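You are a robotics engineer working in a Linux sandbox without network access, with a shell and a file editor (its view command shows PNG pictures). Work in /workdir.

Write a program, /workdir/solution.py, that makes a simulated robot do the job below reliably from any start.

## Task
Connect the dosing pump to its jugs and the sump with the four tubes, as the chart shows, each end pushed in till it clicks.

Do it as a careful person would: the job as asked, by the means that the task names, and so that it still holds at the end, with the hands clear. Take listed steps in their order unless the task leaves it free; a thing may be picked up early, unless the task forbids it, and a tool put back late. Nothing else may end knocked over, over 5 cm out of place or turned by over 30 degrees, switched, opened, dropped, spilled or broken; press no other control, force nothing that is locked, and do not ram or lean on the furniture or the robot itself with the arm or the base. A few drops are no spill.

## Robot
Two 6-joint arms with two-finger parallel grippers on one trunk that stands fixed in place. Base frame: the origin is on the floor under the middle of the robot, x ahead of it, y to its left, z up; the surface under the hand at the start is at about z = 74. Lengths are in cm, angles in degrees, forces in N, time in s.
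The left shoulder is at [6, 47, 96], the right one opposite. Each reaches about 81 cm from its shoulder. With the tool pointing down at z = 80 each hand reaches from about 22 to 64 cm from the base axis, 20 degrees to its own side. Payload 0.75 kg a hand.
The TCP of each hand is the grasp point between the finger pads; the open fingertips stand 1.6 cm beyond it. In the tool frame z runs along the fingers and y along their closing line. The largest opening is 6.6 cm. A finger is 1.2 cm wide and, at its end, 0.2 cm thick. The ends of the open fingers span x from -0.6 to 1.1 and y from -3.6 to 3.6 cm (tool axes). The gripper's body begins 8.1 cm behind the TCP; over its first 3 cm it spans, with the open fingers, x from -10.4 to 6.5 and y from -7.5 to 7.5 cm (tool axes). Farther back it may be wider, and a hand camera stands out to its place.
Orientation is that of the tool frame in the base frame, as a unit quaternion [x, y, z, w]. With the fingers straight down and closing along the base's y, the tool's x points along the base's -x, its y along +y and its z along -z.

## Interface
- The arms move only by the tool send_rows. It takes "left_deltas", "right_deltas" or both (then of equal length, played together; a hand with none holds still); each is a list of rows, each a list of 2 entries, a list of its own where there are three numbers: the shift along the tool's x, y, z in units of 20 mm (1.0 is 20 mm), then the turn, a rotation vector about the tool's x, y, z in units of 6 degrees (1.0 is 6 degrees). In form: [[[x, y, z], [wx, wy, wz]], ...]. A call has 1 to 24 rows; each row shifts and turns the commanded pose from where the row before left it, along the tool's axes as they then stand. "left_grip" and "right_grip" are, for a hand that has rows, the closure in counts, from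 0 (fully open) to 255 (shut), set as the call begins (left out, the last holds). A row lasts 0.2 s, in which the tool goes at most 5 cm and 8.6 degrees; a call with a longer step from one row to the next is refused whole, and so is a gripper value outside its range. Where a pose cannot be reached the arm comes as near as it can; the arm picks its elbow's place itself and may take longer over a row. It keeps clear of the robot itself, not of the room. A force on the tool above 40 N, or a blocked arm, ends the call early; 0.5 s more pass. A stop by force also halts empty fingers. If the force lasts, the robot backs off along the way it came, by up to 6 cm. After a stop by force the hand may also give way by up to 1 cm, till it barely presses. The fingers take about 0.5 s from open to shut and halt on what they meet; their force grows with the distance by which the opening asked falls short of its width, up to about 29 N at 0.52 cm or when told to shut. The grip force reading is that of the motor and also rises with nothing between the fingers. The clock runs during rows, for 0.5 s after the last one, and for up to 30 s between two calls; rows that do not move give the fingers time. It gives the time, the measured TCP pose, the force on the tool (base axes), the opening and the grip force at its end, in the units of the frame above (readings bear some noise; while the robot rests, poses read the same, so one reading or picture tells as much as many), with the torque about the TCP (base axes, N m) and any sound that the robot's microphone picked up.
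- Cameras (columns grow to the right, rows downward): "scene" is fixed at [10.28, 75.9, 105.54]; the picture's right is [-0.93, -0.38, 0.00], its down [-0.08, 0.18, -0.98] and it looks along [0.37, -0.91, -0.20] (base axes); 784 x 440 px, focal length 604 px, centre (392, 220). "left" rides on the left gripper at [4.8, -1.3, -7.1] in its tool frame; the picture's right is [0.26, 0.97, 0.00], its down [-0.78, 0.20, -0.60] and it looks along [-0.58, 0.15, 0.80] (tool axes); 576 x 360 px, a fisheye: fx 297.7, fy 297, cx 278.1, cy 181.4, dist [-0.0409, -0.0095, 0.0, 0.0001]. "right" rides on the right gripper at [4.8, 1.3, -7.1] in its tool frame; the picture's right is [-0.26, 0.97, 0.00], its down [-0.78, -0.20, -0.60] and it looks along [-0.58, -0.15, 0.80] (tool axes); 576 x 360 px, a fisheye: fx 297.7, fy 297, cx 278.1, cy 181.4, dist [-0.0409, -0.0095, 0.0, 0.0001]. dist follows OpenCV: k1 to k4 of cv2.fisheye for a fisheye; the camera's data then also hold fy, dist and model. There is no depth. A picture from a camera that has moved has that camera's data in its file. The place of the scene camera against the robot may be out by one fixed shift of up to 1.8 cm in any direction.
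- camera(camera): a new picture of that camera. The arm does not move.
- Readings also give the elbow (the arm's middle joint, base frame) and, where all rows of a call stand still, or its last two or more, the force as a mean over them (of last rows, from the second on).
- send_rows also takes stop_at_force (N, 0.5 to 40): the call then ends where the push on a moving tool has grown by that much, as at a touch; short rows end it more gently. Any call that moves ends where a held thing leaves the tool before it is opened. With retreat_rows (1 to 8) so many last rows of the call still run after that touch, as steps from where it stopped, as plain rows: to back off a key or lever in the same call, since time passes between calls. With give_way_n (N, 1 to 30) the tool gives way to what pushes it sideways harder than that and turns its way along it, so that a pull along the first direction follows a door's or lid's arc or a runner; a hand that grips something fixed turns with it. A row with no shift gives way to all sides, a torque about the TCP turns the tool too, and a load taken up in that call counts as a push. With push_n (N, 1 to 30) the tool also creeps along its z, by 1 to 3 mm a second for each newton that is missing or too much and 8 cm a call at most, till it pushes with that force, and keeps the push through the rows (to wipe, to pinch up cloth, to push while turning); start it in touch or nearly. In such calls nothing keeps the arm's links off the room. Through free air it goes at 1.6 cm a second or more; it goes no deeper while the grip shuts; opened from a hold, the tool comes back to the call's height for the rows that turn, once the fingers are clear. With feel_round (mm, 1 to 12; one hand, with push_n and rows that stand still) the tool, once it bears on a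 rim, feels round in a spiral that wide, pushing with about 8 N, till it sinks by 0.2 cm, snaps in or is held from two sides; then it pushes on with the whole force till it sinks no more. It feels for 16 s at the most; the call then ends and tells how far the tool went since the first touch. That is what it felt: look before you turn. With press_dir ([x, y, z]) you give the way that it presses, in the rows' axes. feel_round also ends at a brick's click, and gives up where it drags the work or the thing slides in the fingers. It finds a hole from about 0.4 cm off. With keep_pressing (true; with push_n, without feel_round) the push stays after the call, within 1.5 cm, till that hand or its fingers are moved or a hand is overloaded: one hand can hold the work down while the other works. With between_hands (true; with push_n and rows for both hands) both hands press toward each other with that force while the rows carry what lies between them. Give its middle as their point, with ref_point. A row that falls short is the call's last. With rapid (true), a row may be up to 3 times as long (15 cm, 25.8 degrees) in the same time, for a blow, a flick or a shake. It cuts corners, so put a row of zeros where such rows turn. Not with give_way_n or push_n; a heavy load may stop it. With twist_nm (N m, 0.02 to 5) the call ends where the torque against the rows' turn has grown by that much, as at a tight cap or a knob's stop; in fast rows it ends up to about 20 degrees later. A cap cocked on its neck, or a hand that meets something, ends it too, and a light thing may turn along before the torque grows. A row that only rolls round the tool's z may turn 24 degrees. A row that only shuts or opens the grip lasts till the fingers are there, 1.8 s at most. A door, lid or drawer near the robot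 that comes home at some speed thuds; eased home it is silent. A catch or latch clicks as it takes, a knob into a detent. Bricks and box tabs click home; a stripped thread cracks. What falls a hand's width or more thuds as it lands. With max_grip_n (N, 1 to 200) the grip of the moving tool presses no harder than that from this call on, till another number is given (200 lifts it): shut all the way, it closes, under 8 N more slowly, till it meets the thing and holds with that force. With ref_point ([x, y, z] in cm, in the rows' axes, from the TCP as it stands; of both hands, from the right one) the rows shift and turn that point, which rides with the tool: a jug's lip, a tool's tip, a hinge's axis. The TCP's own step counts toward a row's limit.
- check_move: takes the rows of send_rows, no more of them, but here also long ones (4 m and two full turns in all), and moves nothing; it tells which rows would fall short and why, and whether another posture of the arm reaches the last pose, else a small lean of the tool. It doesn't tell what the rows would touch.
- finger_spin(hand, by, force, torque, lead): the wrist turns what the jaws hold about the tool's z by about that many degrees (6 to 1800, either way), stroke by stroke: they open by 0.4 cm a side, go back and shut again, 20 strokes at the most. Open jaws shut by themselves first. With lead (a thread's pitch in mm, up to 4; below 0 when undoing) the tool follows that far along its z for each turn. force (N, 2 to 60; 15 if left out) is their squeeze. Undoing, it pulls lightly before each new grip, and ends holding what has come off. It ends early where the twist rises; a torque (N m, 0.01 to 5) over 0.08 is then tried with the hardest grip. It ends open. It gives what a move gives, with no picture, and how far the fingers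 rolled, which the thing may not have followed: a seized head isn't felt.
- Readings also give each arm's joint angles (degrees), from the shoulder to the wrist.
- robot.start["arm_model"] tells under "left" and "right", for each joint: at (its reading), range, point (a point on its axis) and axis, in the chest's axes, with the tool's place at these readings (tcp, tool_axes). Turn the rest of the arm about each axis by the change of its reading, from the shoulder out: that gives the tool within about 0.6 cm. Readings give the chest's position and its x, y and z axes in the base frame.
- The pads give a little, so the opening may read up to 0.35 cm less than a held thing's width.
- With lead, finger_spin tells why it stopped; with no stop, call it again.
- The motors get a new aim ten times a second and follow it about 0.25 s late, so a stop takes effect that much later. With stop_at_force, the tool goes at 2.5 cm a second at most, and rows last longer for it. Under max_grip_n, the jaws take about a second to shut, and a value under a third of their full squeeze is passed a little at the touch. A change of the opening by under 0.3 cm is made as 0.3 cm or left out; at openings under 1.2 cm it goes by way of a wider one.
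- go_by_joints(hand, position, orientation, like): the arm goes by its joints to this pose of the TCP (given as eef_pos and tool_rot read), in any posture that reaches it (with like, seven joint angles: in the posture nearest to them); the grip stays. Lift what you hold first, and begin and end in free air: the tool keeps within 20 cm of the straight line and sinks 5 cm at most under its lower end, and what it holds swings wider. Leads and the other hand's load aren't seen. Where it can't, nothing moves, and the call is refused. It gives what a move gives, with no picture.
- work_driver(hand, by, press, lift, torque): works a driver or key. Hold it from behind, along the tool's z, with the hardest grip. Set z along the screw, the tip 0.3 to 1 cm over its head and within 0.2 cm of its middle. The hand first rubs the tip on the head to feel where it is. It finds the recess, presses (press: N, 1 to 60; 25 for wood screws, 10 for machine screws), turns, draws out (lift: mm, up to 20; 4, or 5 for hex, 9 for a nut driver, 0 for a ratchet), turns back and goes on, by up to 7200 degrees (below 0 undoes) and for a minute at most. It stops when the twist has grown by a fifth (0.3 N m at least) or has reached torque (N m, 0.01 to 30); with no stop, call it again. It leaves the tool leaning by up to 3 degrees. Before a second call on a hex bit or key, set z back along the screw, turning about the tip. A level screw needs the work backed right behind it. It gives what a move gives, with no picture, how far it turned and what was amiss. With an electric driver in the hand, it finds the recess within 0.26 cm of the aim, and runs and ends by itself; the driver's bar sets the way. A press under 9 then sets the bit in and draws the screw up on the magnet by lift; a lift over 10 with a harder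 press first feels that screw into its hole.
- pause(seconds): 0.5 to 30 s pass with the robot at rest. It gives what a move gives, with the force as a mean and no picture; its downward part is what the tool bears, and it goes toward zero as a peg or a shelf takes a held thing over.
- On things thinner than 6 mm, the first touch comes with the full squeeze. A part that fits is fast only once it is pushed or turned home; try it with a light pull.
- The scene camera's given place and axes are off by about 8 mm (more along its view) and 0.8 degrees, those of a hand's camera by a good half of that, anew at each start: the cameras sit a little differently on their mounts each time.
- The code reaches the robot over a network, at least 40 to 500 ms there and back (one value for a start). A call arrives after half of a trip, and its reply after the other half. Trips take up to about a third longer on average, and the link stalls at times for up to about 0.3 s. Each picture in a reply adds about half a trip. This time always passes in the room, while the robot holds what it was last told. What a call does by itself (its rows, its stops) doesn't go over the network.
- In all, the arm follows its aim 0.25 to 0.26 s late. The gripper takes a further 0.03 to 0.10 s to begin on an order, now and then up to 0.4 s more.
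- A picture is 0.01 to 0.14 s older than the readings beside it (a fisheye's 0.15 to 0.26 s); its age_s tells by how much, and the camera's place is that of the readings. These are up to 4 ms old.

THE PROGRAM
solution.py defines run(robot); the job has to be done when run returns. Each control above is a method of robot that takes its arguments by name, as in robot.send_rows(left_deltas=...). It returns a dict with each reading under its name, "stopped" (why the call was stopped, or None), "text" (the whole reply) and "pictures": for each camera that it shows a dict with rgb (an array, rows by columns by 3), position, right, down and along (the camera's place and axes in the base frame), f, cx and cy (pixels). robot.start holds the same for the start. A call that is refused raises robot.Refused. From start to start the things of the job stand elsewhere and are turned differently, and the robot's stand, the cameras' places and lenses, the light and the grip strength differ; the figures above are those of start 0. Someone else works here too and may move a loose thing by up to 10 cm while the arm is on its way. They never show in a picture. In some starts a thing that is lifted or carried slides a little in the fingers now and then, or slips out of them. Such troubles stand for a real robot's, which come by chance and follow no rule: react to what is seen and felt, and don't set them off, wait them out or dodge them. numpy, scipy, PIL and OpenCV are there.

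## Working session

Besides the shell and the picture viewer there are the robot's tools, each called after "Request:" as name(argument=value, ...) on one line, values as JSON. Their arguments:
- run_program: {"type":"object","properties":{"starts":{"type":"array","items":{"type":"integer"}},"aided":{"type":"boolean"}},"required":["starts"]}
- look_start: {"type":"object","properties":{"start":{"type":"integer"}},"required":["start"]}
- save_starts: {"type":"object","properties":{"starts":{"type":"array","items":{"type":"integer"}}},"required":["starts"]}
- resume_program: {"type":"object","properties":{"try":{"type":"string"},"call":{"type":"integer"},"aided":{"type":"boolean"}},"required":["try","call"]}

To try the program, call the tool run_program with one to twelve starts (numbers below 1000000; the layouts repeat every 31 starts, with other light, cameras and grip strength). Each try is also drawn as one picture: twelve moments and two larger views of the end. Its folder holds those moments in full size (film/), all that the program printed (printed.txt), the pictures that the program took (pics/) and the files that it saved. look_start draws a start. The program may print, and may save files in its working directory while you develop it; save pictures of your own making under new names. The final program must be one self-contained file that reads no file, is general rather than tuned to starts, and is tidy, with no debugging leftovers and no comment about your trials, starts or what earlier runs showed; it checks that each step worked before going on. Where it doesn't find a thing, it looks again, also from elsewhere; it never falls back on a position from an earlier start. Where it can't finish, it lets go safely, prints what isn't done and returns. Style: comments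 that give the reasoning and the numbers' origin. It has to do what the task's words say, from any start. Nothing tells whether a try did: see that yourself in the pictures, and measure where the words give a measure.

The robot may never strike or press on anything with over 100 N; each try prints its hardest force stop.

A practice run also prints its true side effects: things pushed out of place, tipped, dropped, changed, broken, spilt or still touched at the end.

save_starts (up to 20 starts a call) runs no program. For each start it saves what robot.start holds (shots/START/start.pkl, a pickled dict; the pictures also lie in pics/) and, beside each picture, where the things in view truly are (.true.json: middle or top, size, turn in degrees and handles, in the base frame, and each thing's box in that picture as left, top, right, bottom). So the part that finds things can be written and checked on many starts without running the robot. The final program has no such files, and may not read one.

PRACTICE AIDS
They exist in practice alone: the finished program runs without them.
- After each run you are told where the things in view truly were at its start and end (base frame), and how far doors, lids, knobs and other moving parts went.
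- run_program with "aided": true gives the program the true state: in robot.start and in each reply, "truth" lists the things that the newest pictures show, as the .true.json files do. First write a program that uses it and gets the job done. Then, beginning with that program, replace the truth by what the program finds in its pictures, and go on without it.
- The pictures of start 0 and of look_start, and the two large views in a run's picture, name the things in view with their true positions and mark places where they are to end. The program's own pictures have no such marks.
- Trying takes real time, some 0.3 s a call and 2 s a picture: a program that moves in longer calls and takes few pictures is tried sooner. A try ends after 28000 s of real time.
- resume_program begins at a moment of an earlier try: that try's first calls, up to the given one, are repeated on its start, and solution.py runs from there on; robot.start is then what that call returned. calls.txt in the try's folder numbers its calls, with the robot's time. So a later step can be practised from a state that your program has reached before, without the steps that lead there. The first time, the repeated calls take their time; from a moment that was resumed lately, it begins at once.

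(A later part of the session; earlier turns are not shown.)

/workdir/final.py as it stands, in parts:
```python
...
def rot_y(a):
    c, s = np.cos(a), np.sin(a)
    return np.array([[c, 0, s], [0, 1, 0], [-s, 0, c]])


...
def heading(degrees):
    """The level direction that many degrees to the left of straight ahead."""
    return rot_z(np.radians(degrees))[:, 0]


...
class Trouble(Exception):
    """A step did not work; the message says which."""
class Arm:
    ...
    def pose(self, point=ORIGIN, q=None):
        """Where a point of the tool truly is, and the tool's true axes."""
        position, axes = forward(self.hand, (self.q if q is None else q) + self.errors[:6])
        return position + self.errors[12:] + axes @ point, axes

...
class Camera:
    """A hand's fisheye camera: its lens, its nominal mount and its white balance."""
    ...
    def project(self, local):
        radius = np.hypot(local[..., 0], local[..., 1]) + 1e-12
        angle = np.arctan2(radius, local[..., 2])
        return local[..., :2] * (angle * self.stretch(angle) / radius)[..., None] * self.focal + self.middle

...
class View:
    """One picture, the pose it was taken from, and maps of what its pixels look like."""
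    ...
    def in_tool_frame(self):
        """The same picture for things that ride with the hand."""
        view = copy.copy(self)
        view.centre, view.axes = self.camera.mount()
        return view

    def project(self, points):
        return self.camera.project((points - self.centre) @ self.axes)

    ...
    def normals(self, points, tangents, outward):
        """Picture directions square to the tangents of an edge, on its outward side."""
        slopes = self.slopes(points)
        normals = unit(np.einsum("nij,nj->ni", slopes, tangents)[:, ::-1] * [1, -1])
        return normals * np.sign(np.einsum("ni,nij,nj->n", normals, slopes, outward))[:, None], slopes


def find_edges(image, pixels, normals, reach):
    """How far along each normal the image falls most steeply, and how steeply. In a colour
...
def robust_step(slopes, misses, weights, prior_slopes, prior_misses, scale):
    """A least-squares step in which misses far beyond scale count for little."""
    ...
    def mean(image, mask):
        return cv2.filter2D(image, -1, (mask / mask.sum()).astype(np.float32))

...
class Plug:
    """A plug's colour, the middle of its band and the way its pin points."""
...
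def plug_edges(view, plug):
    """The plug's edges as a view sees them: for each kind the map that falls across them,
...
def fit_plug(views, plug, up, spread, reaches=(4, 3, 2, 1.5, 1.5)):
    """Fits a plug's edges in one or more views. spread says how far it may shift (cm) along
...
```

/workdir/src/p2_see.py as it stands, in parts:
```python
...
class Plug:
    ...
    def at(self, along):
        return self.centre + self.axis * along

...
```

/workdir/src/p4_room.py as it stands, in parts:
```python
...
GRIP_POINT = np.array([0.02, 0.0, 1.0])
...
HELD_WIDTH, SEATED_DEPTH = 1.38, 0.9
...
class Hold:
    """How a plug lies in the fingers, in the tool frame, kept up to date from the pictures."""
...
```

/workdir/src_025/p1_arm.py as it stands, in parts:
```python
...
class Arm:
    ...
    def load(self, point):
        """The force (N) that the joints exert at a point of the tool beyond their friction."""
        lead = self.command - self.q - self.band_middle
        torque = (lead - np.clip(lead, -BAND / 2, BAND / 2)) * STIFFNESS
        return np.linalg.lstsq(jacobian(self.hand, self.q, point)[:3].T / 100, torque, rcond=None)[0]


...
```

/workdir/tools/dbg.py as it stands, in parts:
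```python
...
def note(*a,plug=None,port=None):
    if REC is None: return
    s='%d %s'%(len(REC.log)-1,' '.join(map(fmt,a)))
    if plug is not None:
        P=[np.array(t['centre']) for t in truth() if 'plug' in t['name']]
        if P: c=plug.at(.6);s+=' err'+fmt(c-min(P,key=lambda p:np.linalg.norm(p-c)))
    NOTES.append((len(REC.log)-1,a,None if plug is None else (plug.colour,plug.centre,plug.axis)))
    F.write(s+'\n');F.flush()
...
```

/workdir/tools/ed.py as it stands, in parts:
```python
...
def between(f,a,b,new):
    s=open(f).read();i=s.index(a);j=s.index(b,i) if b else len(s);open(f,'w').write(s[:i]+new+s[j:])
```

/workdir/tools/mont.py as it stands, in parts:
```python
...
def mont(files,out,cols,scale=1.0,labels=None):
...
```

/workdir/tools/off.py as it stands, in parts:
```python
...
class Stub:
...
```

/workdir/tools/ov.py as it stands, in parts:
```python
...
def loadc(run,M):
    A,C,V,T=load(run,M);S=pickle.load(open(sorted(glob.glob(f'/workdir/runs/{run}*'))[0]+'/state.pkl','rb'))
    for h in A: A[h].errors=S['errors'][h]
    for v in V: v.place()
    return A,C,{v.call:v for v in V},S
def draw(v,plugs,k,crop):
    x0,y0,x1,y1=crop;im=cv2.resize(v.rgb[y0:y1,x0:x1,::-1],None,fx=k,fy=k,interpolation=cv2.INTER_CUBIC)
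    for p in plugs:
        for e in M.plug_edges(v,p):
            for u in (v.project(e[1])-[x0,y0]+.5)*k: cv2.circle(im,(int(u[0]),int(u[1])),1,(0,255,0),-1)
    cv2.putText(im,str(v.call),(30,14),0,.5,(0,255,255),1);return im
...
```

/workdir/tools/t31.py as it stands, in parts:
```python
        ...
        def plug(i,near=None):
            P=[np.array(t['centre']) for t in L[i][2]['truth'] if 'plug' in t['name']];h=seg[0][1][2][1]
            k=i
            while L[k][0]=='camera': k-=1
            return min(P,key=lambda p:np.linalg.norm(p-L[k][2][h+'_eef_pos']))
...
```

```bash
cd /workdir/tools; ls; cat t31.py; cat ed.py; cat rj.py; cat notes.py
```

```text
__pycache__
arm.py
build.py
cam.py
crop.py
dbg.py
dev.py
dev2.py
e1.py
e2.py
e3.py
e4.py
e5.py
ed.py
evheld.py
kin.py
lay.py
mkds.py
mkheld.py
mksv.py
mont.py
notes.py
off.py
ov.py
rec.py
rj.py
sh2.py
show.py
t1.py
t10.py
t11.py
t12.py
t13.py
t14.py
t15.py
t16.py
t17.py
t18.py
t19.py
t2.py
t20.py
t21.py
t22.py
t23.py
t24.py
t25.py
t26.py
t27.py
t28.py
t29.py
t3.py
t30.py
t31.py
t4.py
t5.py
t6.py
t7.py
t8.py
t9.py
trk.py
trk2.py
trk3.py
tune.py
vis0.py
"""true miss (forth, aside) of the plug at each first try, hold drift, ring share"""
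from off import *
from p1_arm import heading,UP
for d in sorted(sum((glob.glob(f'/workdir/runs/{g}*') for g in sys.argv[1].split(',')),[])):
    L=pickle.load(open(d+'/log.pkl','rb'));N=pickle.load(open(d+'/state.pkl','rb'))['notes'];out=[]
    W=[i for i,n in enumerate(N) if n[1][0]=='way']
    for a,b in zip(W,W[1:]+[len(N)]):
        seg=N[a:b];at=[n for n in seg if n[1][0]=='at'];pr=[n for n in seg if n[1][0]=='press' and 'snap' in n[1][4]]
        if not at or not pr: continue
        def plug(i,near=None):
            P=[np.array(t['centre']) for t in L[i][2]['truth'] if 'plug' in t['name']];h=seg[0][1][2][1]
            k=i
            while L[k][0]=='camera': k-=1
            return min(P,key=lambda p:np.linalg.norm(p-L[k][2][h+'_eef_pos']))
        az=[n for n in seg if n[1][0]=='insert'][-1][1][3];ah=heading(az);sd=np.cross(UP,ah)
        e=plug(at[0][0])-plug(pr[0][0]);own=at[0][1][3]
        H=[n[1] for n in seg if n[1][0]=='held' and n[0]<=at[0][0]];tip=lambda h:h[1]+2.63*h[2];ax=H[0][2];acr=np.array([-ax[2],0,ax[0]])
        dr=tip(H[-1])-tip(H[0]);R=[n[1] for n in seg if n[1][0]=='ring' and n[0]<=at[0][0]]
        s='%s%s %.2f,%.2f (own %.2f,%.2f)'%(seg[0][1][1].replace(' ','')[:7],'*'*(len(at)-1),e@ah,e@sd,own@ah,own@sd)
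        if len(H)>1: s+=' drift %.2f,%.2f'%(dr@acr,dr@ax)
        if R[-1][2]<.8: s+=' ring%.2f'%R[-1][2]
        if len(at)>1 or len(H)>1 or R[-1][2]<.8 or len(sys.argv)>2: out.append(s.replace('0.','.'))
    print(d.split('start')[1],'; '.join(out))
import re
def sub(f,a,b,n=1):
    s=open(f).read();assert s.count(a)>=1,(f,a[:60]);assert n==0 or s.count(a)==n,(s.count(a),a[:60]);open(f,'w').write(s.replace(a,b))
def between(f,a,b,new):
    s=open(f).read();i=s.index(a);j=s.index(b,i) if b else len(s);open(f,'w').write(s[:i]+new+s[j:])
"""rebuild a Job at a call of a run"""
from off import *
import p5_job as J
def job_at(run,call):
    d=sorted(glob.glob(f'/workdir/runs/{run}*'))[0];L=pickle.load(open(d+'/log.pkl','rb'));S=pickle.load(open(d+'/state.pkl','rb'))
    j=J.Job(Stub(L[0][2]))
    while L[call][0]=='camera': call-=1
    for a in j.arms: a.errors=S['errors'][a.hand];a.read(L[call][2]);a.take_measured_as_command()
    for t,(p,y) in zip(j.room.things,S['things']): t.position,t.yaw=p,y
    x,y,_=j.room.pump.position;j.room.walls.append((x+13,x+40,y-25,y+25,101))
    return j,L,S
"""notes.py RUNGLOB [from to]: compact notes; with a range, everything"""
import sys,glob,re
full=len(sys.argv)>2
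for d in sorted(sum((glob.glob(f'/workdir/runs/{g}*') for g in sys.argv[1].split(',')),[])):
  lo=int(sys.argv[2]) if full else 0;hi=int(sys.argv[3]) if full else 9999
  print('\n##',d.split('/')[-1],end='');pr=[]
  for l in open(d+'/notes.txt'):
    w=l.split()
    if not w or not w[0].isdigit():
        if l.strip(): print('\n   ',l.rstrip()[:150],end='')
        continue
    if not lo<=int(w[0])<=hi: continue
    m=re.findall(r'-?\d+\.\d+',l)
    if w[1]=='press': pr.append('%s:%s%s'%(w[2],m[2].replace('-0',''),'!' if 'snap' in l else ''));continue
    if pr: print(' <'+(' '.join(pr) if full else ' '.join(pr[-2:] if '!' in pr[-1] else pr[-3:]))+'>',end='');pr=[]
    if full: print('\n'+re.sub(r'(?<![0-9])0\.','.',l.strip()[:190]),end='');continue
    if w[1]=='way':
        f=list(map(float,m));import math
        print('\n%s %s %s c%.1f (%.0f,%.0f) h%.0f dip%.0f %s%s'%(w[0],' '.join(w[2:w.index(next(x for x in w if x[0]=='('))]),'L' if 'left' in l else 'R',f[0],f[1],f[2],math.degrees(math.atan2(f[5],f[4])),-math.degrees(math.asin(f[6])),re.search(r"\((-?\d+ -?\d+) ",l).group(1)+(" curl"+l.split()[-1][:2] if l.split()[-1][:-1] in("1.00","-1.00") else ""),'' if 'True' in l else ' DETOUR'),end='')
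    elif w[1]=='insert': print(' n'+w[-1],end='')
    elif w[1]=='at' and w[2:4]!=['0','0']: print(' @'+w[2],w[3],end='')
    elif w[1]=='hang': dd=m[3]
    elif w[1]=='held': print(' held%s'%max(m[6:8])[1:],end='')
    elif w[1]=='shoulder': print(' SHOULDER',end='')
    elif w[1]=='lay': print(' lay(%s,%s)'%(m[0][:-3],m[1][:-3]),end='')
    elif w[1] in('P:','EXC'): print('\n  ',l.strip()[:150],end='')
    if w[1]=='insert' and 'dd' in dir() and dd: print(' d'+dd[:-3],end='');dd=None
print()
```

```bash
cd /workdir; ls runs | tail -40; df -h . | tail -1; du -sh runs
```

```text
022_start19
022_start27
022_start4
023_start0
023_start1
023_start13
023_start14
023_start19
023_start4
024_start0
024_start1
024_start13
024_start14
024_start19
024_start4
025_start100
025_start101
025_start102
025_start103
025_start104
025_start105
025_start108
025_start109
025_start95
025_start96
025_start98
025_start99
026_start98
027_start110
027_start111
027_start113
027_start116
027_start118
027_start120
027_start123
027_start127
027_start129
027_start132
027_start134
027_start135
/dev/vda        252G  6.4G   75G   8% /
4.4G	runs
```

```bash
cd /workdir/tools; python t31.py 025,027; cat t16.py; cat off.py
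```

```text
100 sumpA .13,.06 (own .03,.01) drift -.06,.00
101 
102 
103 bufferj .00,.00 (own -.02,.01) drift -.12,.01; calcium .00,.00 (own .06,.04) drift -.12,-.00 ring.79; sumpB -.03,-.09 (own -.04,-.01) drift -.14,-.00
104 sumpB*** .49,-.09 (own -.00,-.04) drift -.62,.01
105 bufferj -.10,.10 (own -.01,.04) drift -.20,-.01 ring.64; sumpB .00,.00 (own .00,-.02) drift -.16,-.00
108 
109 
95 calcium .00,.00 (own .01,-.00) drift -.13,.01 ring.77; sumpA -.03,-.09 (own -.05,-.03) drift .01,.00; sumpB .10,-.02 (own .05,.04) drift -.14,-.01
96 calcium .00,.00 (own .01,.01) drift -.16,.01
98 
99 calcium .00,.00 (own .01,-.00) drift -.10,-.01
110 
111 bufferj .00,.00 (own -.06,-.02) drift -.23,-.01; sumpB .00,.00 (own .01,-.03) drift -.10,-.00
113 bufferj .06,.13 (own -.01,.20) drift -.12,-.00; sumpA .00,.00 (own -.02,-.00) drift -.10,-.01
116 
118 
120 sumpB .09,-.03 (own .00,-.00) drift -.12,-.01
123 sumpA .00,.00 (own -.05,.02) drift -.03,-.00
127 
129 
132 sumpA* .28,-.10 (own .02,-.01) drift -.38,.00
134 pumpBin .00,.00 (own -.10,.03) ring.70; sumpB*** .38,-.17 (own -.02,-.05) drift -.11,-.00 ring.78
135 
from ov import *
ims=[]
for spec in sys.argv[1].split():
    run,cs=spec.split(':');A,C,V,S=loadc(run,M)
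    for c in map(int,cs.split(',')):
        c=min(k for k in V if k>=c)
        crop=eval(sys.argv[4]) if len(sys.argv)>4 else (0,0,576,360)
        ims.append(draw(V[c],[M.Plug(*n[2]) for n in S['notes'] if n[0]==c and n[2]],float(sys.argv[3]),crop))
mont(ims,'/workdir/v/a.png',int(sys.argv[2]),1)
import sys,pickle,glob;sys.path.insert(0,'/workdir/src');sys.path.insert(0,'/workdir/tools')
import numpy as np
np.set_printoptions(precision=2,suppress=True,linewidth=200)
class Stub:
    def __init__(s,start): s.start=start
def load(run,M):
    L=pickle.load(open(sorted(glob.glob(f'/workdir/runs/{run}*'))[0]+'/log.pkl','rb'))
    rb=Stub(L[0][2]);A={h:M.Arm(rb,h) for h in M.SIDE};C={h:M.Camera(A[h]) for h in A};V=[];T={}
    for i,(n,k,r) in enumerate(L):
        if n=='camera':
            h=k['camera']
            if h=='scene': continue
            v=M.View(C[h],r['pictures'][h]['rgb']);v.rgb=r['pictures'][h]['rgb'];v.call=i;v.truth=r.get('truth');V.append(v)
        elif 'left_eef_pos' in r:
            for h in A: A[h].read(r)
        for t in r.get('truth') or []: T.setdefault((t['name'],tuple(t['centre'])),t)
    return A,C,V,list(T.values())
def ports(T):
    P={}
    for t in T:
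        n=t['name'];c=np.array(t['centre'])
        if 'yaw' not in t: continue
        a=np.radians(t['yaw']+90);f=lambda x,y,z:np.array([c[0]+x*np.cos(a)-y*np.sin(a),c[1]+x*np.sin(a)+y*np.cos(a),z])
        if 'jug' in n: P[n[:3]]=f(-3,0,84.5)
        if 'pump' in n: P.update(Ai=f(-3.6,6.9,81.9),Ao=f(-3.6,2.7,81.9),Bi=f(-3.6,-2.7,81.9),Bo=f(-3.6,-6.9,81.9))
        if 'sump' in n: P.update(SA=f(-4.5,5.2,84.55),SB=f(-4.5,-1.2,84.55))
    return P
```

```bash
cd /workdir/tools; cat ov.py; cat > mkhold.py <<'EOF'
"""dataset of holds: for each pick the views given to Hold.update, in the tool frame"""
from ov import *
out=[]
for d in sorted(sum((glob.glob(f'/workdir/runs/{g}*') for g in sys.argv[1].split(',')),[])):
    run=d.split('/')[-1]
    A,C,V,S=loadc(run,M);N=S['notes'];L=pickle.load(open(d+'/log.pkl','rb'))
    W=[i for i,n in enumerate(N) if n[1][0]=='way']
    for a,b in zip(W,W[1:]+[len(N)]):
        seg=N[a:b];cl=[n for n in seg if n[1][0]=='closed'];H=[n for n in seg if n[1][0]=='held']
        if not cl or not H: continue
        calls=[H[0][0]]+[n[0] for n in seg if n[1][0]=='hold change']
        hand=seg[0][1][2][1]
        out.append(dict(run=run,port=seg[0][1][1],hand=hand,colour=H[0][2][0],closed=cl[0][1][1:],calls=calls,rgb=[L[c][2]['pictures'][hand]['rgb'] for c in calls],
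            q=[V[c].q for c in calls],gains=C[hand].gains,errors=A[hand].errors,start={k:(v if k!='pictures' else {hand:{kk:vv for kk,vv in v[hand].items() if kk!='rgb'}}) for k,v in L[0][2].items() if k!='truth'},
            held=[(n[0],)+tuple(n[1][1:]) for n in H],change=[n[1][1] for n in seg if n[1][0]=='hold change'],ats=len([n for n in seg if n[1][0]=='at']),rings=[(n[0],)+tuple(n[1][1:]) for n in seg if n[1][0]=='ring'],
            things=S['things'],az=[n[1][3] for n in seg if n[1][0]=='insert']))
    del V,L
pickle.dump(out,open('/workdir/v/holds.pkl','wb'));print(len(out))
EOF
time python mkhold.py 024,025,027; ls -la ../v/holds.pkl
```

```text
"""ov.py RUN calls cols scale [crop]: hand pictures at these call numbers, with the noted plug fit"""
from off import *
import p2_see as M,cv2
from mont import mont
def loadc(run,M):
    A,C,V,T=load(run,M);S=pickle.load(open(sorted(glob.glob(f'/workdir/runs/{run}*'))[0]+'/state.pkl','rb'))
    for h in A: A[h].errors=S['errors'][h]
    for v in V: v.place()
    return A,C,{v.call:v for v in V},S
def draw(v,plugs,k,crop):
    x0,y0,x1,y1=crop;im=cv2.resize(v.rgb[y0:y1,x0:x1,::-1],None,fx=k,fy=k,interpolation=cv2.INTER_CUBIC)
    for p in plugs:
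        for e in M.plug_edges(v,p):
            for u in (v.project(e[1])-[x0,y0]+.5)*k: cv2.circle(im,(int(u[0]),int(u[1])),1,(0,255,0),-1)
    cv2.putText(im,str(v.call),(30,14),0,.5,(0,255,255),1);return im
if __name__=='__main__':
    A,C,V,S=loadc(sys.argv[1],M);k=float(sys.argv[4]);crop=eval(sys.argv[5]) if len(sys.argv)>5 else (0,0,576,360)
    cs=eval(sys.argv[2])
    mont([draw(V[c],[M.Plug(*n[2]) for n in S['notes'] if n[0]==c and n[2]],k,crop) for c in cs if c in V],'/workdir/v/a.png',int(sys.argv[3]),1)
249
-rw-r--r-- 1 agent agent 594633692 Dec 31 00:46 ../v/holds.pkl
real	0m45.834s
user	0m42.897s
sys	0m2.649s
```

```bash
cd /workdir/tools; cat > hd.py <<'EOF'
from ov import *
import p4_room as R
D=pickle.load(open('/workdir/v/holds.pkl','rb'))
def views(e):
    st=dict(e['start']);arm=M.Arm(Stub(st),e['hand']);cam=M.Camera(arm);cam.gains=e['gains'];arm.errors=e['errors'];out=[]
    for rgb,q,c in zip(e['rgb'],e['q'],e['calls']):
        arm.q=q;v=M.View(cam,rgb);v.rgb=rgb;v.call=c;out.append(v)
    arm.opening=1.38
    return arm,out
def find(run,port): return [e for e in D if e['run'].endswith('start'+str(run)) and e['port']==port]
EOF
cat > t32.py <<'EOF'
from hd import *
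ims=[]
for spec in sys.argv[1].split(','):
    r,p=spec.split(':');e=find(r,p)[0];arm,V=views(e)
    first=M.Plug(e['colour'],*e['held'][0][1:3]);print(spec,e['change'],[(h[0],h[1],h[2],np.round(h[3],2)) for h in e['held']])
    for v in V[:4]:
        t=v.in_tool_frame();c=t.project(first.at(.7)).astype(int);crop=(c[0]-55,c[1]-75,c[0]+55,c[1]+65)
        g=copy.copy(t) if 0 else t
        x0,y0,x1,y1=crop;patch=v.rgb[y0:y1,x0:x1].astype(float);t.rgb=np.clip(255*(v.rgb/np.percentile(patch,98))**.7,0,255).astype(np.uint8)
        ims.append(draw(t,[first],3,crop))
mont(ims,'/workdir/v/a.png',4,1)
EOF
python t32.py "104:sump B,132:sump A,134:sump B"
```

```text
104:sump B [np.float64(1.8535581044852734), np.float64(0.047213032841682434), np.float64(0.17711973190307617), np.float64(0.10443457216024399), np.float64(0.5021729618310928), np.float64(0.16989286616444588)] [(439, array([-0.35,  0.05,  0.64]), array([ 0.76, -0.  ,  0.65]), array([0.79, 0.79])), (449, array([-0.34,  0.07,  0.66]), array([0.83, 0.01, 0.56]), array([0.51, 0.46])), (451, array([-0.21,  0.1 ,  0.55]), array([0.86, 0.01, 0.51]), array([0.47, 0.48])), (455, array([-0.21,  0.1 ,  0.55]), array([0.86, 0.02, 0.51]), array([0.43, 0.43])), (467, array([-0.21,  0.1 ,  0.55]), array([0.86, 0.01, 0.51]), array([0.38, 0.39])), (479, array([-0.41,  0.06,  0.72]), array([0.81, 0.  , 0.59]), array([0.39, 0.47])), (492, array([-0.42,  0.06,  0.73]), array([0.81, 0.  , 0.59]), array([0.48, 0.47]))]
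132:sump A [np.float64(2.399733752012253), np.float64(0.15348177030682564), np.float64(0.0934767872095108), np.float64(0.42712976038455963)] [(228, array([-0.36, -0.  ,  0.79]), array([0.77, 0.  , 0.64]), array([0.79, 0.8 ])), (238, array([-0.32,  0.03,  0.8 ]), array([0.86, 0.01, 0.52]), array([0.44, 0.37])), (240, array([-0.31,  0.03,  0.78]), array([0.86, 0.01, 0.51]), array([0.41, 0.21])), (243, array([-0.33,  0.03,  0.8 ]), array([0.85, 0.01, 0.52]), array([0.33, 0.1 ])), (256, array([-0.44,  0.01,  0.9 ]), array([0.82, 0.  , 0.58]), array([0.39, 0.19]))]
134:sump B [np.float64(1.0442850813269615), np.float64(0.18562763184309006), np.float64(0.4505634605884552), np.float64(0.16574705764651299), np.float64(0.9230062961578369), np.float64(0.1405198872089386)] [(334, array([-0.57,  0.03,  1.01]), array([0.83, 0.01, 0.56]), array([0.75, 0.79])), (344, array([-0.4 ,  0.05,  0.84]), array([ 0.88, -0.02,  0.47]), array([0.44, 0.41])), (346, array([-0.59,  0.03,  1.03]), array([ 0.86, -0.  ,  0.52]), array([0.54, 0.36])), (350, array([-0.58,  0.03,  1.03]), array([ 0.86, -0.  ,  0.51]), array([0.51, 0.35])), (362, array([-0.57,  0.04,  1.02]), array([ 0.86, -0.  ,  0.52]), array([0.49, 0.3 ])), (374, array([-0.56, -0.02,  1.  ]), array([0.85, 0.02, 0.52]), array([0.5 , 0.29])), (386, array([-0.57, -0.02,  1.  ]), array([0.85, 0.02, 0.52]), array([0.48, 0.27]))]
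```

View /workdir/v/a.png

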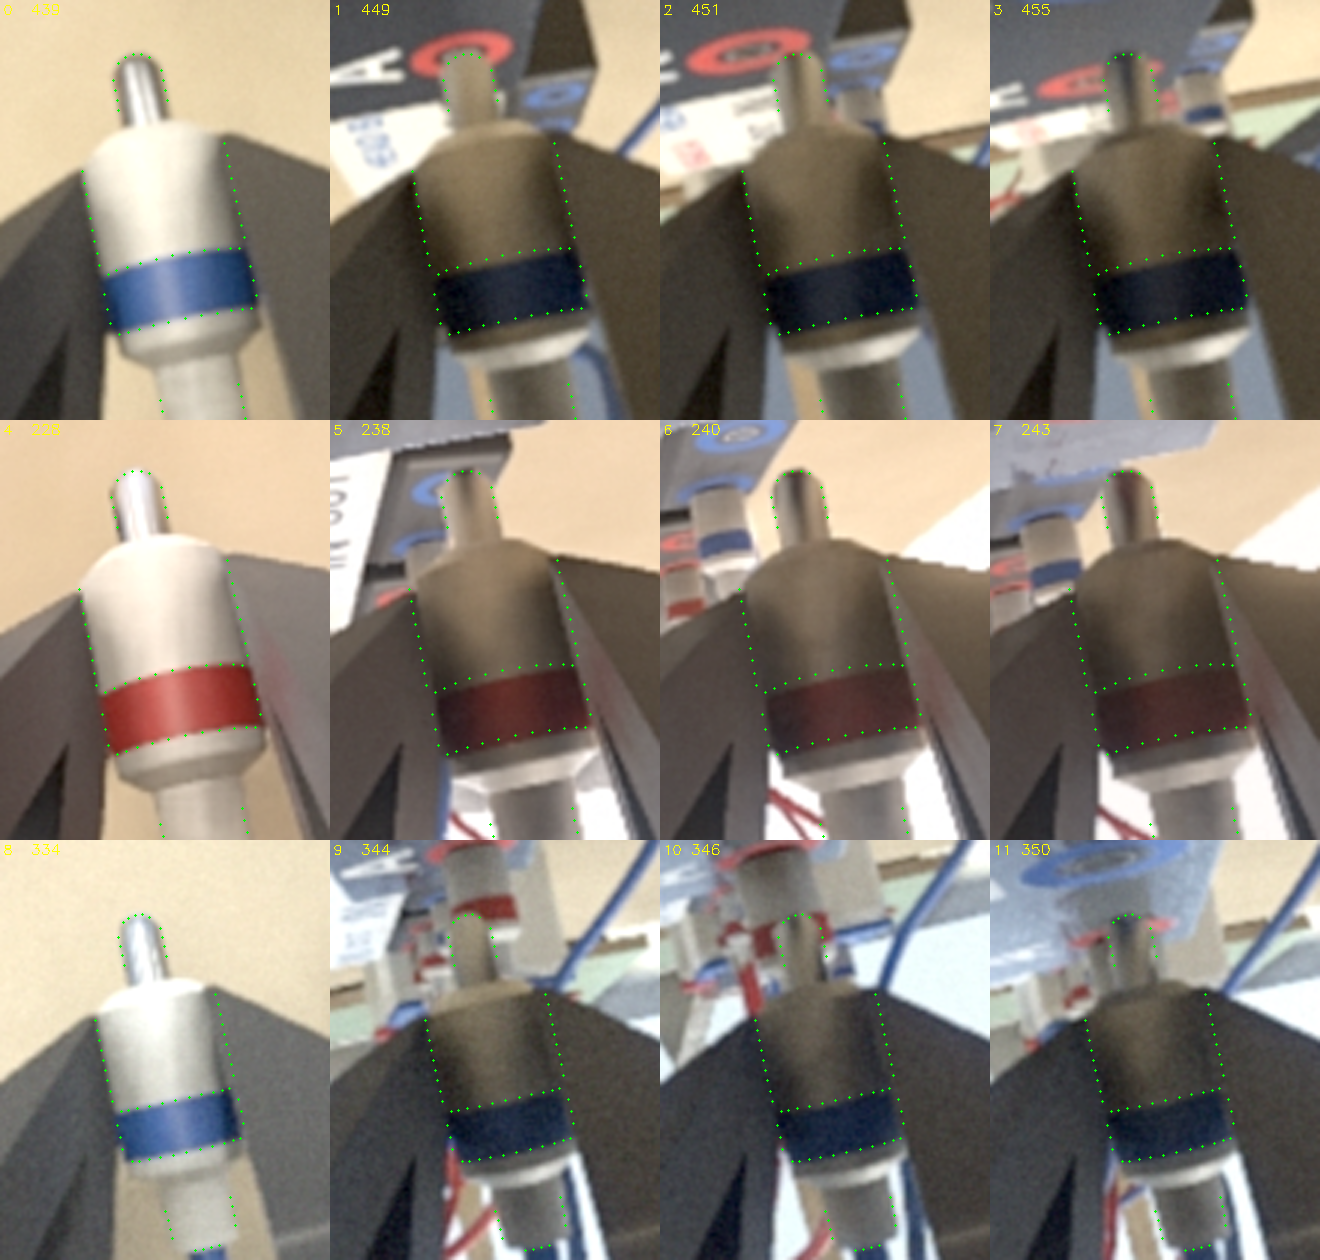

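```bash
cd /workdir/tools; cat > t33.py <<'EOF'
from hd import *
rows=[]
for e in D:
    if len(e['calls'])<2: continue
    arm,V=views(e);first=M.Plug(e['colour'],*e['held'][0][1:3]);E=[]
    for v in V[:4]:
        t=v.in_tool_frame();f=[]
        for k,(image,points,tangents,outward) in enumerate(M.plug_edges(t,first)):
            if k in(0,1,4,7):
                o,s=M.find_edges(image,t.project(points),t.normals(points,tangents,outward)[0],5 if k<2 else 4)
                f.append(np.where(s>1.5,o,np.nan)[1:-1])
        E.append(f)
    ch=np.array([[np.nanmedian(a-b) if np.isfinite(a-b).any() else np.nan for a,b in zip(x,E[0])] for x in E[1:]])*[1,-1,1,1]
    rows.append((e['run'][9:],e['port'],e['colour'],ch))
pickle.dump(rows,open('/workdir/v/ch.pkl','wb'))
A=np.vstack([r[3] for r in rows]);print(len(A),np.nanpercentile(A,[1,5,25,50,75,95,99],axis=0))
for r in rows:
    if np.nanmax(abs(r[3][:,:2]))>1 or np.isnan(r[3][:,:2]).any(): print(r[0],r[1],r[2],' | '.join(' '.join('%.1f'%x for x in c) for c in r[3]))
EOF
python t33.py 2>&1 | grep -v Warn
```

```text
686 [[-1.89 -1.95 -0.66 -0.97]
 [-1.29 -1.2  -0.36 -0.45]
 [-0.21 -0.33 -0.1   0.03]
 [-0.08 -0.13  0.06  0.38]
 [-0.   -0.01  0.27  1.34]
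 [ 0.13  0.14  0.63  3.43]
 [ 0.33  0.33  1.01  3.8 ]]
100 sump A red -1.9 -1.8 -0.2 2.6 | -1.8 -1.9 0.1 0.3 | -1.4 -1.8 0.2 0.3
103 buffer jug blue -1.7 -1.4 0.1 1.3 | -1.5 -1.4 0.1 3.3 | -1.5 -1.3 0.0 0.9
103 calcium jug red -1.5 -1.0 -0.1 2.2 | -1.2 -1.1 -0.2 1.2 | -1.1 -1.2 -0.7 0.4
103 sump B blue -1.1 -1.2 0.2 1.3 | -1.0 -1.1 -0.0 0.8 | -1.1 -1.3 0.0 0.8
104 calcium jug red -1.9 -1.1 -0.3 0.2 | -1.1 -1.2 -0.4 0.1
104 sump B blue -1.8 -1.9 0.4 3.3 | -1.6 -1.9 0.3 1.1 | -1.5 -1.8 0.7 0.9
105 buffer jug blue -2.3 -1.8 0.6 3.8 | -2.3 -1.8 0.5 0.7 | -1.9 -1.9 0.8 1.4
105 sump B blue -1.9 -1.9 -0.1 1.6 | -1.3 -2.0 -0.1 1.4 | -1.3 -1.3 -0.1 1.1
95 calcium jug red -1.2 -0.8 2.1 1.0 | -1.3 -0.8 2.2 0.9 | -1.3 -0.9 2.3 3.7
95 sump A red -0.7 -0.8 0.6 4.0 | -0.8 -1.0 0.5 -0.0 | -0.8 -1.1 0.4 -0.1
95 sump B blue -1.1 -1.1 -0.0 1.4 | -0.9 -1.2 -0.2 0.2 | -1.0 -1.1 -0.1 0.0
96 calcium jug red -1.8 -1.7 -0.6 1.4 | -2.0 -1.8 -0.5 1.2 | -1.9 -1.8 -0.6 1.3
99 calcium jug red -1.0 -0.9 -0.3 0.5 | -1.1 -0.8 -0.1 0.1 | -1.1 -0.8 -0.1 0.3
111 buffer jug blue -1.4 -1.4 -0.1 1.9 | -1.4 -1.5 -0.4 1.7 | -1.3 -1.7 -0.5 1.6
111 sump B blue -1.3 -2.0 -0.3 0.9 | -1.6 -2.0 -0.3 1.7 | -1.6 -2.0 -0.3 0.9
113 buffer jug blue -1.5 -1.8 -0.3 1.0 | -1.5 -1.7 -0.3 1.0 | -1.7 -1.7 -0.3 1.2
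113 sump A red -0.8 -1.1 0.2 0.3 | -0.9 -1.1 0.1 0.3 | -1.0 -0.9 0.2 0.4
120 sump B blue -1.8 -1.9 -0.7 1.0 | -1.6 -1.7 -0.6 1.4 | -1.3 -2.1 -0.5 -0.1
123 sump A red -0.6 -0.3 0.0 1.3 | -0.1 -0.7 0.0 0.7 | -0.5 -1.0 -0.2 0.1
132 sump A red -2.2 -2.4 0.0 1.7 | -2.0 -2.3 0.0 0.9 | -2.1 -2.5 -0.0 2.1
134 sump B blue -1.0 -1.0 0.5 3.6 | -1.0 -1.0 0.3 -0.0 | -0.9 -1.0 0.3 0.1
```

```bash
cd /workdir/tools; cat > t34.py <<'EOF'
from off import *
L=pickle.load(open(glob.glob('/workdir/runs/027_start132')[0]+'/log.pkl','rb'))
for c in (228,243):
    for t in L[c][2]['truth']:
        if 'plug' in t['name']: print(c,t)
EOF
python t34.py | cut -c1-330 | head -20; python notes.py 027_start132 226 262
```

```text
228 {'name': 'red tube plug', 'centre': [48.9, 23.4, 85.8], 'size': [1.5, 1.5, 4.2], 'yaw': 90.0, 'tilt': 2, 'foot_top_z': [83.7, 87.9]}
228 {'name': 'red tube plug', 'centre': [50.9, 7.3, 83.1], 'size': [1.5, 1.5, 4.2], 'yaw': 145.0, 'tilt': 1, 'foot_top_z': [81.0, 85.2]}
228 {'name': 'blue tube plug', 'centre': [49.5, 13.7, 85.7], 'size': [1.5, 1.5, 4.2], 'yaw': 79.0, 'tilt': 0, 'foot_top_z': [83.7, 87.8]}
228 {'name': 'blue tube plug', 'centre': [50.3, -2.3, 83.2], 'size': [1.5, 1.5, 4.2], 'yaw': -162.0, 'tilt': 1, 'foot_top_z': [81.1, 85.2]}
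228 {'name': 'red tube plug', 'centre': [30.3, -17.1, 78.8], 'size': [1.5, 1.5, 4.2], 'yaw': 67.0, 'tilt': 90, 'foot_top_z': [78.0, 79.6]}
228 {'name': 'red tube plug', 'centre': [35.0, -16.5, 74.8], 'size': [1.5, 1.5, 4.2], 'yaw': -171.0, 'tilt': 90, 'foot_top_z': [73.9, 75.6]}
228 {'name': 'blue tube plug', 'centre': [42.4, -15.4, 74.8], 'size': [1.5, 1.5, 4.2], 'yaw': 173.0, 'tilt': 90, 'foot_top_z': [74.0, 75.5]}
228 {'name': 'blue tube plug', 'centre': [46.9, -15.8, 74.8], 'size': [1.5, 1.5, 4.2], 'yaw': -2.0, 'tilt': 90, 'foot_top_z': [74.0, 75.5]}
243 {'name': 'red tube plug', 'centre': [48.9, 23.4, 85.8], 'size': [1.5, 1.5, 4.2], 'yaw': 90.0, 'tilt': 2, 'foot_top_z': [83.7, 87.9]}
243 {'name': 'red tube plug', 'centre': [50.9, 7.3, 83.1], 'size': [1.5, 1.5, 4.2], 'yaw': 145.0, 'tilt': 1, 'foot_top_z': [81.0, 85.2]}
243 {'name': 'blue tube plug', 'centre': [49.5, 13.7, 85.7], 'size': [1.5, 1.5, 4.2], 'yaw': 79.0, 'tilt': 0, 'foot_top_z': [83.7, 87.8]}
243 {'name': 'blue tube plug', 'centre': [50.3, -2.3, 83.2], 'size': [1.5, 1.5, 4.2], 'yaw': -162.0, 'tilt': 1, 'foot_top_z': [81.1, 85.2]}
243 {'name': 'red tube plug', 'centre': [51.8, -17.2, 87.6], 'size': [1.5, 1.5, 4.2], 'yaw': 136.0, 'tilt': 4, 'foot_top_z': [85.4, 89.7]}
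243 {'name': 'red tube plug', 'centre': [33.7, -18.6, 75.4], 'size': [1.5, 1.5, 4.2], 'yaw': 2.0, 'tilt': 53, 'foot_top_z': [73.3, 77.4]}
243 {'name': 'blue tube plug', 'centre': [42.4, -15.4, 74.8], 'size': [1.5, 1.5, 4.2], 'yaw': 173.0, 'tilt': 90, 'foot_top_z': [74.0, 75.5]}
243 {'name': 'blue tube plug', 'centre': [46.9, -15.8, 74.8], 'size': [1.5, 1.5, 4.2], 'yaw': -2.0, 'tilt': 90, 'foot_top_z': [74.0, 75.5]}

## 027_start132
226 closed 1.39 [-.31 .00 .70] [.77 -.00 .64]
228 held [-.36 -.00 .79] [.77 .00 .64] (.79 .80) err[-.01 -.09 -.05]
230 hang [31.00 -15.75 111.00] 170.00 0 [52.62 10.50 65.05 -2.60 104.14 133.82]
232 hang [31.00 -15.75 111.00] 170.00 0 [52.30 10.52 64.50 -1.85 104.99 -58.65]
233 hang [31.00 -15.75 111.00] 170.00 0 [48.04 -20.04 111.18 9.92 44.44 -88.69]
234 hang [40.90 -15.75 111.00] 170.00 0 [35.12 -5.03 96.91 21.42 48.20 -105.08]
235 hang [46.81 -16.79 92.56] 170.00 0 [28.61 13.22 110.41 55.71 26.21 -148.69]
235 insert sump A right 110
238 hold change 2.40
238 held [-.32 .03 .80] [.86 .01 .52] (.44 .37) err[.06 -.37 -.02]
238 ring [.01 .04 .02] 1.00
240 hold change .15
240 held [-.31 .03 .78] [.86 .01 .51] (.41 .21) err[.04 -.34 -.08]
240 ring [.01 .00 .05] .86
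243 hold change .09
243 held [-.33 .03 .80] [.85 .01 .52] (.33 .10) err[-.01 -.34 -.13]
243 ring [-.01 .05 .02] .96
247 at 0 0 [.00 .02 .04] [-.01 .00 -1.00] <3:.06 5:.06 7:.07>
256 hold change .43
256 held [-.44 .01 .90] [.82 .00 .58] (.39 .19) err[.02 -.20 -.09]
256 ring [.01 .04 .01] .99
260 at -.20 0 [.09 -.16 .12] [-.01 .06 -1.00]
```

```bash
cd /workdir/tools; cat > t35.py <<'EOF'
from hd import *
A=[]
for e in D:
    r=e['rings'][:3]
    if len(r)==3: 
        ah=M.heading(e['az'][-1]);F=np.array([ah,np.cross(M.UP,ah),M.UP])
        A.append([np.r_[F@x[1],x[2]] for x in r])
        if np.linalg.norm(r[2][1]-r[0][1])>.15 or min(x[2] for x in r)<.7 or np.linalg.norm(r[2][1])>.22: print(e['run'][9:],e['port'],e['ats'],[(x[0],F@x[1],round(x[2],2)) for x in r])
A=np.array(A);print(A.shape);print(A.mean(0),A.std(0));print((A[:,2]-A[:,0]).std(0),(A[:,2]-A[:,1]).std(0))
EOF
python t35.py | sed 's/array//g;s/np.float64//g'
```

```text
14 calcium jug 1 [(74, ([-0.16, -0.12,  0.15]), (0.91)), (76, ([-0.16, -0.11,  0.17]), (0.94)), (79, ([-0.16, -0.1 ,  0.16]), (0.85))]
101 buffer jug 1 [(73, ([-0.22,  0.06,  0.07]), (0.86)), (75, ([-0.22,  0.07,  0.06]), (0.86)), (78, ([-0.22,  0.06,  0.03]), (0.93))]
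104 buffer jug 1 [(149, ([-0.42,  0.05,  0.  ]), (0.91)), (151, ([-0.37,  0.13, -0.08]), (0.94)), (154, ([-0.35,  0.1 , -0.04]), (0.88))]
104 calcium jug 1 [(251, ([-0.29,  0.2 ,  0.03]), (1.0)), (253, ([-0.27,  0.23,  0.02]), (0.99)), (256, ([-0.27,  0.23, -0.01]), (0.92))]
105 buffer jug 1 [(73, ([-0.15, -0.  ,  0.13]), (0.9)), (75, ([-0.12, -0.01,  0.08]), (0.72)), (78, ([-0.17,  0.01,  0.07]), (0.64))]
99 buffer jug 1 [(126, ([-0.77,  0.14, -0.23]), (0.97)), (128, ([-0.59,  0.15, -0.36]), (0.96)), (131, ([-0.61,  0.16, -0.37]), (0.96))]
99 calcium jug 1 [(257, ([-0.68,  0.24, -0.22]), (0.98)), (259, ([-0.55,  0.25, -0.29]), (1.0)), (262, ([-0.53,  0.23, -0.34]), (0.91))]
99 pump A in 1 [(296, ([-0.61,  0.07, -0.28]), (0.97)), (298, ([-0.55,  0.13, -0.35]), (1.0)), (301, ([-0.58,  0.11, -0.31]), (0.94))]
110 sump A 1 [(597, ([ 0.17, -0.01,  0.12]), (0.95)), (599, ([0.04, 0.02, 0.15]), (0.96)), (602, ([0.01, 0.01, 0.15]), (0.91))]
113 pump A in 1 [(115, ([-0.14, -0.01,  0.04]), (0.98)), (117, ([-0.22, -0.  ,  0.1 ]), (1.0)), (120, ([-0.22, -0.01,  0.08]), (0.98))]
134 pump B in 1 [(113, ([ 0.2 ,  0.  , -0.02]), (0.97)), (115, ([ 0.26, -0.04, -0.02]), (0.91)), (118, ([ 0.23, -0.02, -0.01]), (0.7))]
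134 sump B 4 [(344, ([ 0.13, -0.01,  0.01]), (0.93)), (346, ([ 0.2 , -0.  , -0.01]), (0.81)), (350, ([ 0.26, -0.04, -0.01]), (0.78))]
(228, 3, 4)
[[-0.04  0.01  0.03  0.98]
 [-0.07  0.01  0.04  0.98]
 [-0.06  0.01  0.03  0.96]] [[0.13 0.05 0.06 0.03]
 [0.1  0.05 0.07 0.04]
 [0.1  0.05 0.06 0.06]]
[0.05 0.02 0.03 0.05] [0.02 0.02 0.02 0.04]
```

```bash
cd /workdir; cp -r src src_027; cd tools; cat > e6.py <<'EOF'
from ed import *
f='/workdir/src/p4_room.py'
between(f,'class Hold:','def pick_options','''class Hold:
    """How a plug lies in the fingers, in the tool frame, kept up to date from the pictures."""

    def __init__(self, arm, expected, view):
        self.arm, self.plug, self.edges = arm, expected, None
        self.update(view)

    @property
    def tip(self):
        return self.plug.at(PIN_TIP)

    def cross_edges(self, view, plug):
        """The band's two edges and the tail's end, which show even in deep shadow: their pixels,
        their normals, and how far along those the picture has them (NaN where it has not)."""
        found = []
        for kind in (0, 1, 4):
            image, points, tangents, outward = plug_edges(view, plug)[kind]
            pixels, normals = view.project(points), view.normals(points, tangents, outward)[0]
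            offset, steepness = find_edges(image, pixels, normals, 5)
            found.append(np.column_stack([pixels, normals, np.where(steepness > 1.5, offset, np.nan)])[1:-1])
        found = np.vstack(found)
        return found[:, :2], found[:, 2:4], found[:, 4]

    def follow(self, view):
        """The hanging tube may swing the plug between the pads, or it may creep along them. The
        edges' shifts since the last full fit tell by how much. False if they do not explain it."""
        def moved(swing, slide):
            return Plug(self.plug.colour, self.plug.at(slide) - GRIP_POINT, self.plug.axis).moved(GRIP_POINT, rot_y(swing))

        for _ in range(2):
            pixels, normals, offsets = self.cross_edges(view, self.plug)
            misses = np.nan_to_num(offsets - self.edges, nan=99)
            rows = np.column_stack([((self.cross_edges(view, moved(*change))[0] - pixels) * normals).sum(1) * 100
                                    for change in np.eye(2) / 100])
            step = robust_step(rows, misses, np.full(len(rows), 4.0), np.diag([1 / 0.1, 1 / 0.05]), np.zeros(2), 1.0)
            if np.mean(abs(misses - rows @ step) < 1) < 0.6:
                return False
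            self.plug = moved(*step)
        return True

    def update(self, view):
        """The first fit, against the plain table, is the best; later views only follow it up."""
        if abs(self.arm.opening - HELD_WIDTH) > 0.3:
            raise Trouble("the plug is not in the fingers")
        view, before = view.in_tool_frame(), self.plug
        if self.edges is not None and self.follow(view):
            note("hold change", np.degrees(np.arcsin(self.plug.axis[2]) - np.arcsin(before.axis[2])), self.tip - before.at(PIN_TIP))  # DEBUG
            return
        # It may slide along the pads and swing between them, but hardly toward either.
        fits = [fit_plug([view], before, np.array([0, 1.0, 0]), (0.5, 0.4, 0.08, 10, 2), reaches)
                for reaches in ((5, 3, 2, 1.5, 1.5), (16, 12, 8, 5, 3, 2, 1.5, 1.5))]
        self.plug = fits[1] if fits[1].score > fits[0].score + 0.05 else fits[0]
        note("held", self.plug.centre, self.plug.axis, [f.score for f in fits], plug=self.plug.moved(*self.arm.pose()))  # DEBUG
        # In shadow few edges show; a weak fit will do if it is what was expected.
        as_expected = np.linalg.norm(self.plug.centre - before.centre) < 0.35 and self.plug.axis @ before.axis > 0.995
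        if self.plug.score < (0.25 if as_expected else 0.42):
            raise Trouble("the plug lies askew in the fingers")
        self.edges = self.cross_edges(view, self.plug)[2]


''')
EOF
python e6.py; cat > t36.py <<'EOF'
from hd import *
import p4_room as R
A=[];nf=0
for e in D:
    if len(e['calls'])<2: continue
    arm,V=views(e);c=e['closed'];h=R.Hold(arm,M.Plug(e['colour'],c[1],c[2]),V[0]);p0=h.plug;ax=p0.axis;acr=np.array([-ax[2],0,ax[0]]);o=[]
    for v in V[1:4]:
        ed=h.edges
        try: h.update(v)
        except Exception as x: o.append([99]*4);continue
        d=h.tip-p0.at(2.63);o.append([np.degrees(np.arcsin(h.plug.axis[2])-np.arcsin(ax[2])),d@acr,d@ax,h.edges is not ed])
    o=np.array(o);A.append(o[-1])
    if abs(o[:,0]).max()>2 or o[:,3].any() or abs(o[:,2]).max()>.03: print(e['run'][9:],e['port'],' | '.join('%.1f %.2f %.2f%s'%(*x[:3],' REFIT'*int(x[3]>0)) for x in o))
print(np.percentile(A,[5,25,50,75,95],axis=0))
EOF
python t36.py
```

```text
0 buffer jug -2.2 -0.08 0.02 | -1.8 -0.07 0.01 | -1.7 -0.06 0.01
0 pump B in -2.3 -0.09 0.02 | -2.9 -0.11 0.03 | -2.6 -0.10 0.02
0 sump B -0.9 -0.03 0.00 | -2.3 -0.09 0.02 | -1.8 -0.07 0.01
1 sump A -2.0 -0.07 0.02 | -2.1 -0.08 0.02 | -1.8 -0.07 0.02
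13 sump A -2.0 -0.07 0.01 | -1.9 -0.07 0.02 | -2.4 -0.09 0.03
13 sump B -2.3 -0.09 0.02 | -1.9 -0.07 0.01 | -1.6 -0.06 0.01
14 pump B in -1.6 -0.07 0.03 | -2.0 -0.09 0.03 | -2.2 -0.10 0.03
14 sump A -3.1 -0.12 0.04 | -1.0 -0.04 0.01 | -1.1 -0.04 0.00
19 pump A in -1.2 -0.05 0.01 | -2.6 -0.11 0.02 | 0.8 0.03 -0.01
4 pump A out 2.9 0.12 -0.04 | 2.3 0.09 -0.04 | 1.5 0.06 -0.02
100 buffer jug -2.4 -0.09 0.01 | -1.1 -0.04 -0.01 | -1.5 -0.06 -0.00
100 calcium jug -3.1 -0.11 0.02 | -3.2 -0.11 0.02 | -3.0 -0.11 0.02
100 sump A -5.6 -0.21 0.00 | -5.8 -0.22 0.01 | -6.7 -0.25 0.01
100 pump A out -1.7 -0.07 0.02 | -2.5 -0.10 0.03 | -1.0 -0.04 0.02
101 sump A -0.6 -0.02 0.01 | -1.3 -0.05 0.02 | -2.0 -0.08 0.02
101 sump B -2.4 -0.09 0.03 | -3.0 -0.12 0.04 | -1.5 -0.06 0.02
103 buffer jug -5.2 -0.18 0.00 | -5.4 -0.19 0.01 | -4.6 -0.16 0.00
103 pump B in -0.2 -0.01 0.00 | -1.9 -0.07 0.02 | -3.2 -0.13 0.03
103 calcium jug -3.7 -0.14 0.00 | -3.4 -0.13 -0.00 | -2.0 -0.08 -0.01
103 pump A in 2.1 0.08 -0.03 | -1.6 -0.06 0.02 | 0.6 0.02 -0.01
103 sump B -4.2 -0.16 0.01 | -3.4 -0.13 0.00 | -3.7 -0.14 0.01
104 pump B in -1.9 -0.08 0.02 | -1.8 -0.08 0.02 | -2.6 -0.11 0.03
104 calcium jug -5.0 -0.19 0.01 | -3.7 -0.14 0.00
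104 sump B -6.2 -0.23 0.01 | -6.4 -0.24 0.01 | -6.4 -0.24 0.01
105 buffer jug -7.3 -0.27 -0.00 | -6.6 -0.24 -0.01 | -6.4 -0.24 -0.01
105 calcium jug -1.3 -0.05 0.01 | -2.3 -0.09 0.02 | -1.7 -0.06 0.01
105 sump B -4.2 -0.16 -0.01 | -4.3 -0.17 0.00 | -3.8 -0.15 0.00
105 pump B out -1.1 -0.04 0.03 | -1.6 -0.06 0.03 | -2.6 -0.10 0.04
108 buffer jug 2.0 0.07 -0.03 | 1.2 0.04 -0.02 | 0.3 0.01 -0.01
108 sump A -2.1 -0.08 0.02 | -1.1 -0.04 0.01 | -2.4 -0.09 0.02
109 pump B in -2.1 -0.09 0.02 | -1.2 -0.05 0.01 | -0.8 -0.03 0.01
109 calcium jug -1.8 -0.07 0.02 | -1.9 -0.07 0.02 | -2.0 -0.08 0.02
109 sump A -0.8 -0.03 0.00 | -1.4 -0.05 0.00 | -2.2 -0.08 0.02
109 sump B -3.1 -0.11 0.02 | -3.3 -0.12 0.03 | -2.8 -0.10 0.02
95 buffer jug -4.3 -0.16 0.03 | -4.0 -0.15 0.03 | -4.8 -0.19 0.04
95 pump B in -1.1 -0.04 0.01 | -2.2 -0.09 0.02 | -3.9 -0.16 0.04
95 calcium jug -7.7 -0.30 0.02 | -8.5 -0.33 0.03 | -8.3 -0.33 0.03
95 sump A -3.4 -0.13 0.02 | -4.6 -0.17 0.03 | -3.7 -0.14 0.02
95 sump B -2.9 -0.10 0.00 | -3.0 -0.10 0.00 | -3.1 -0.10 0.00
96 buffer jug -2.1 -0.08 0.02 | -1.9 -0.07 0.02 | -1.5 -0.06 0.02
96 calcium jug -4.7 -0.18 0.00 | -4.8 -0.18 0.00 | -5.4 -0.21 0.00
99 buffer jug -2.6 -0.10 0.01 | -2.1 -0.08 0.00 | -2.9 -0.11 0.01
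99 calcium jug -2.2 -0.08 -0.01 | -2.2 -0.08 -0.00 | -3.0 -0.11 0.00
99 pump A out 2.1 0.08 -0.03 | 2.3 0.09 -0.03 | 2.6 0.10 -0.04
110 sump A -2.9 -0.12 0.02 | -1.4 -0.06 0.00 | -0.4 -0.02 0.00
110 sump A -2.7 -0.10 0.03 | -2.5 -0.10 0.03 | -0.7 -0.02 0.00
111 buffer jug -4.6 -0.17 0.00 | -3.6 -0.14 -0.01 | -3.7 -0.14 -0.01
111 sump B -5.4 -0.20 0.01 | -5.7 -0.21 0.01 | -5.7 -0.21 0.01
113 calcium jug -2.3 -0.09 0.01 | -1.7 -0.07 -0.00 | -1.9 -0.08 0.00
113 buffer jug -4.5 -0.17 0.00 | -4.4 -0.17 0.00 | -4.6 -0.17 0.00
113 sump A -3.7 -0.14 0.01 | -3.9 -0.15 0.01 | -4.0 -0.16 0.01
116 sump B -1.9 -0.07 0.02 | -2.8 -0.10 0.02 | -0.7 -0.02 0.00
120 buffer jug -0.9 -0.03 0.01 | -2.2 -0.08 0.02 | -2.3 -0.09 0.03
120 sump A -2.2 -0.09 0.02 | -2.1 -0.08 0.02 | -2.6 -0.10 0.02
120 sump B -4.3 -0.17 -0.00 | -4.6 -0.18 -0.00 | -4.4 -0.18 0.00
123 buffer jug 1.9 0.07 -0.03 | 2.3 0.08 -0.05 | 0.7 0.03 -0.03
123 pump B in -3.4 -0.13 0.03 | -1.8 -0.07 0.02 | -2.8 -0.11 0.03
123 pump A in -1.7 -0.07 0.02 | -1.9 -0.08 0.02 | -2.5 -0.11 0.02
127 buffer jug -1.6 -0.06 0.01 | -2.1 -0.08 0.02 | -1.9 -0.07 0.02
127 sump B -1.9 -0.07 0.01 | -2.5 -0.09 0.02 | -1.1 -0.04 0.01
129 sump A -0.6 -0.02 -0.00 | -1.5 -0.06 0.01 | -2.2 -0.08 0.02
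129 pump B out 1.6 0.06 -0.02 | 2.3 0.09 -0.03 | 1.6 0.06 -0.02
132 buffer jug 0.4 0.02 -0.02 | 0.1 0.01 -0.01 | 1.2 0.05 -0.03
132 sump A -7.4 -0.29 0.01 | -7.1 -0.27 0.01 | -6.9 -0.27 0.00
132 sump B -2.0 -0.07 0.01 | -2.5 -0.09 0.02 | -1.7 -0.06 0.01
134 pump A in -0.3 -0.01 0.00 | -0.5 -0.02 -0.00 | -2.1 -0.08 0.02
134 sump A -4.3 -0.17 0.04 | -4.6 -0.18 0.04 | -6.8 -0.26 0.05
134 pump A out -2.7 -0.11 0.03 | -2.0 -0.08 0.03 | -1.2 -0.05 0.02
134 sump B -4.2 -0.16 0.01 | -3.7 -0.14 0.00 | -3.3 -0.12 0.00
135 sump A -1.7 -0.06 0.01 | -2.0 -0.07 0.01 | -3.4 -0.13 0.02
135 sump B -3.5 -0.14 0.03 | -1.1 -0.04 0.01 | -1.0 -0.04 0.00
[[-4.23 -0.16 -0.02  0.  ]
 [-1.71 -0.06 -0.    0.  ]
 [-0.71 -0.03  0.    0.  ]
 [-0.1  -0.    0.01  0.  ]
 [ 0.98  0.04  0.02  0.  ]]
```

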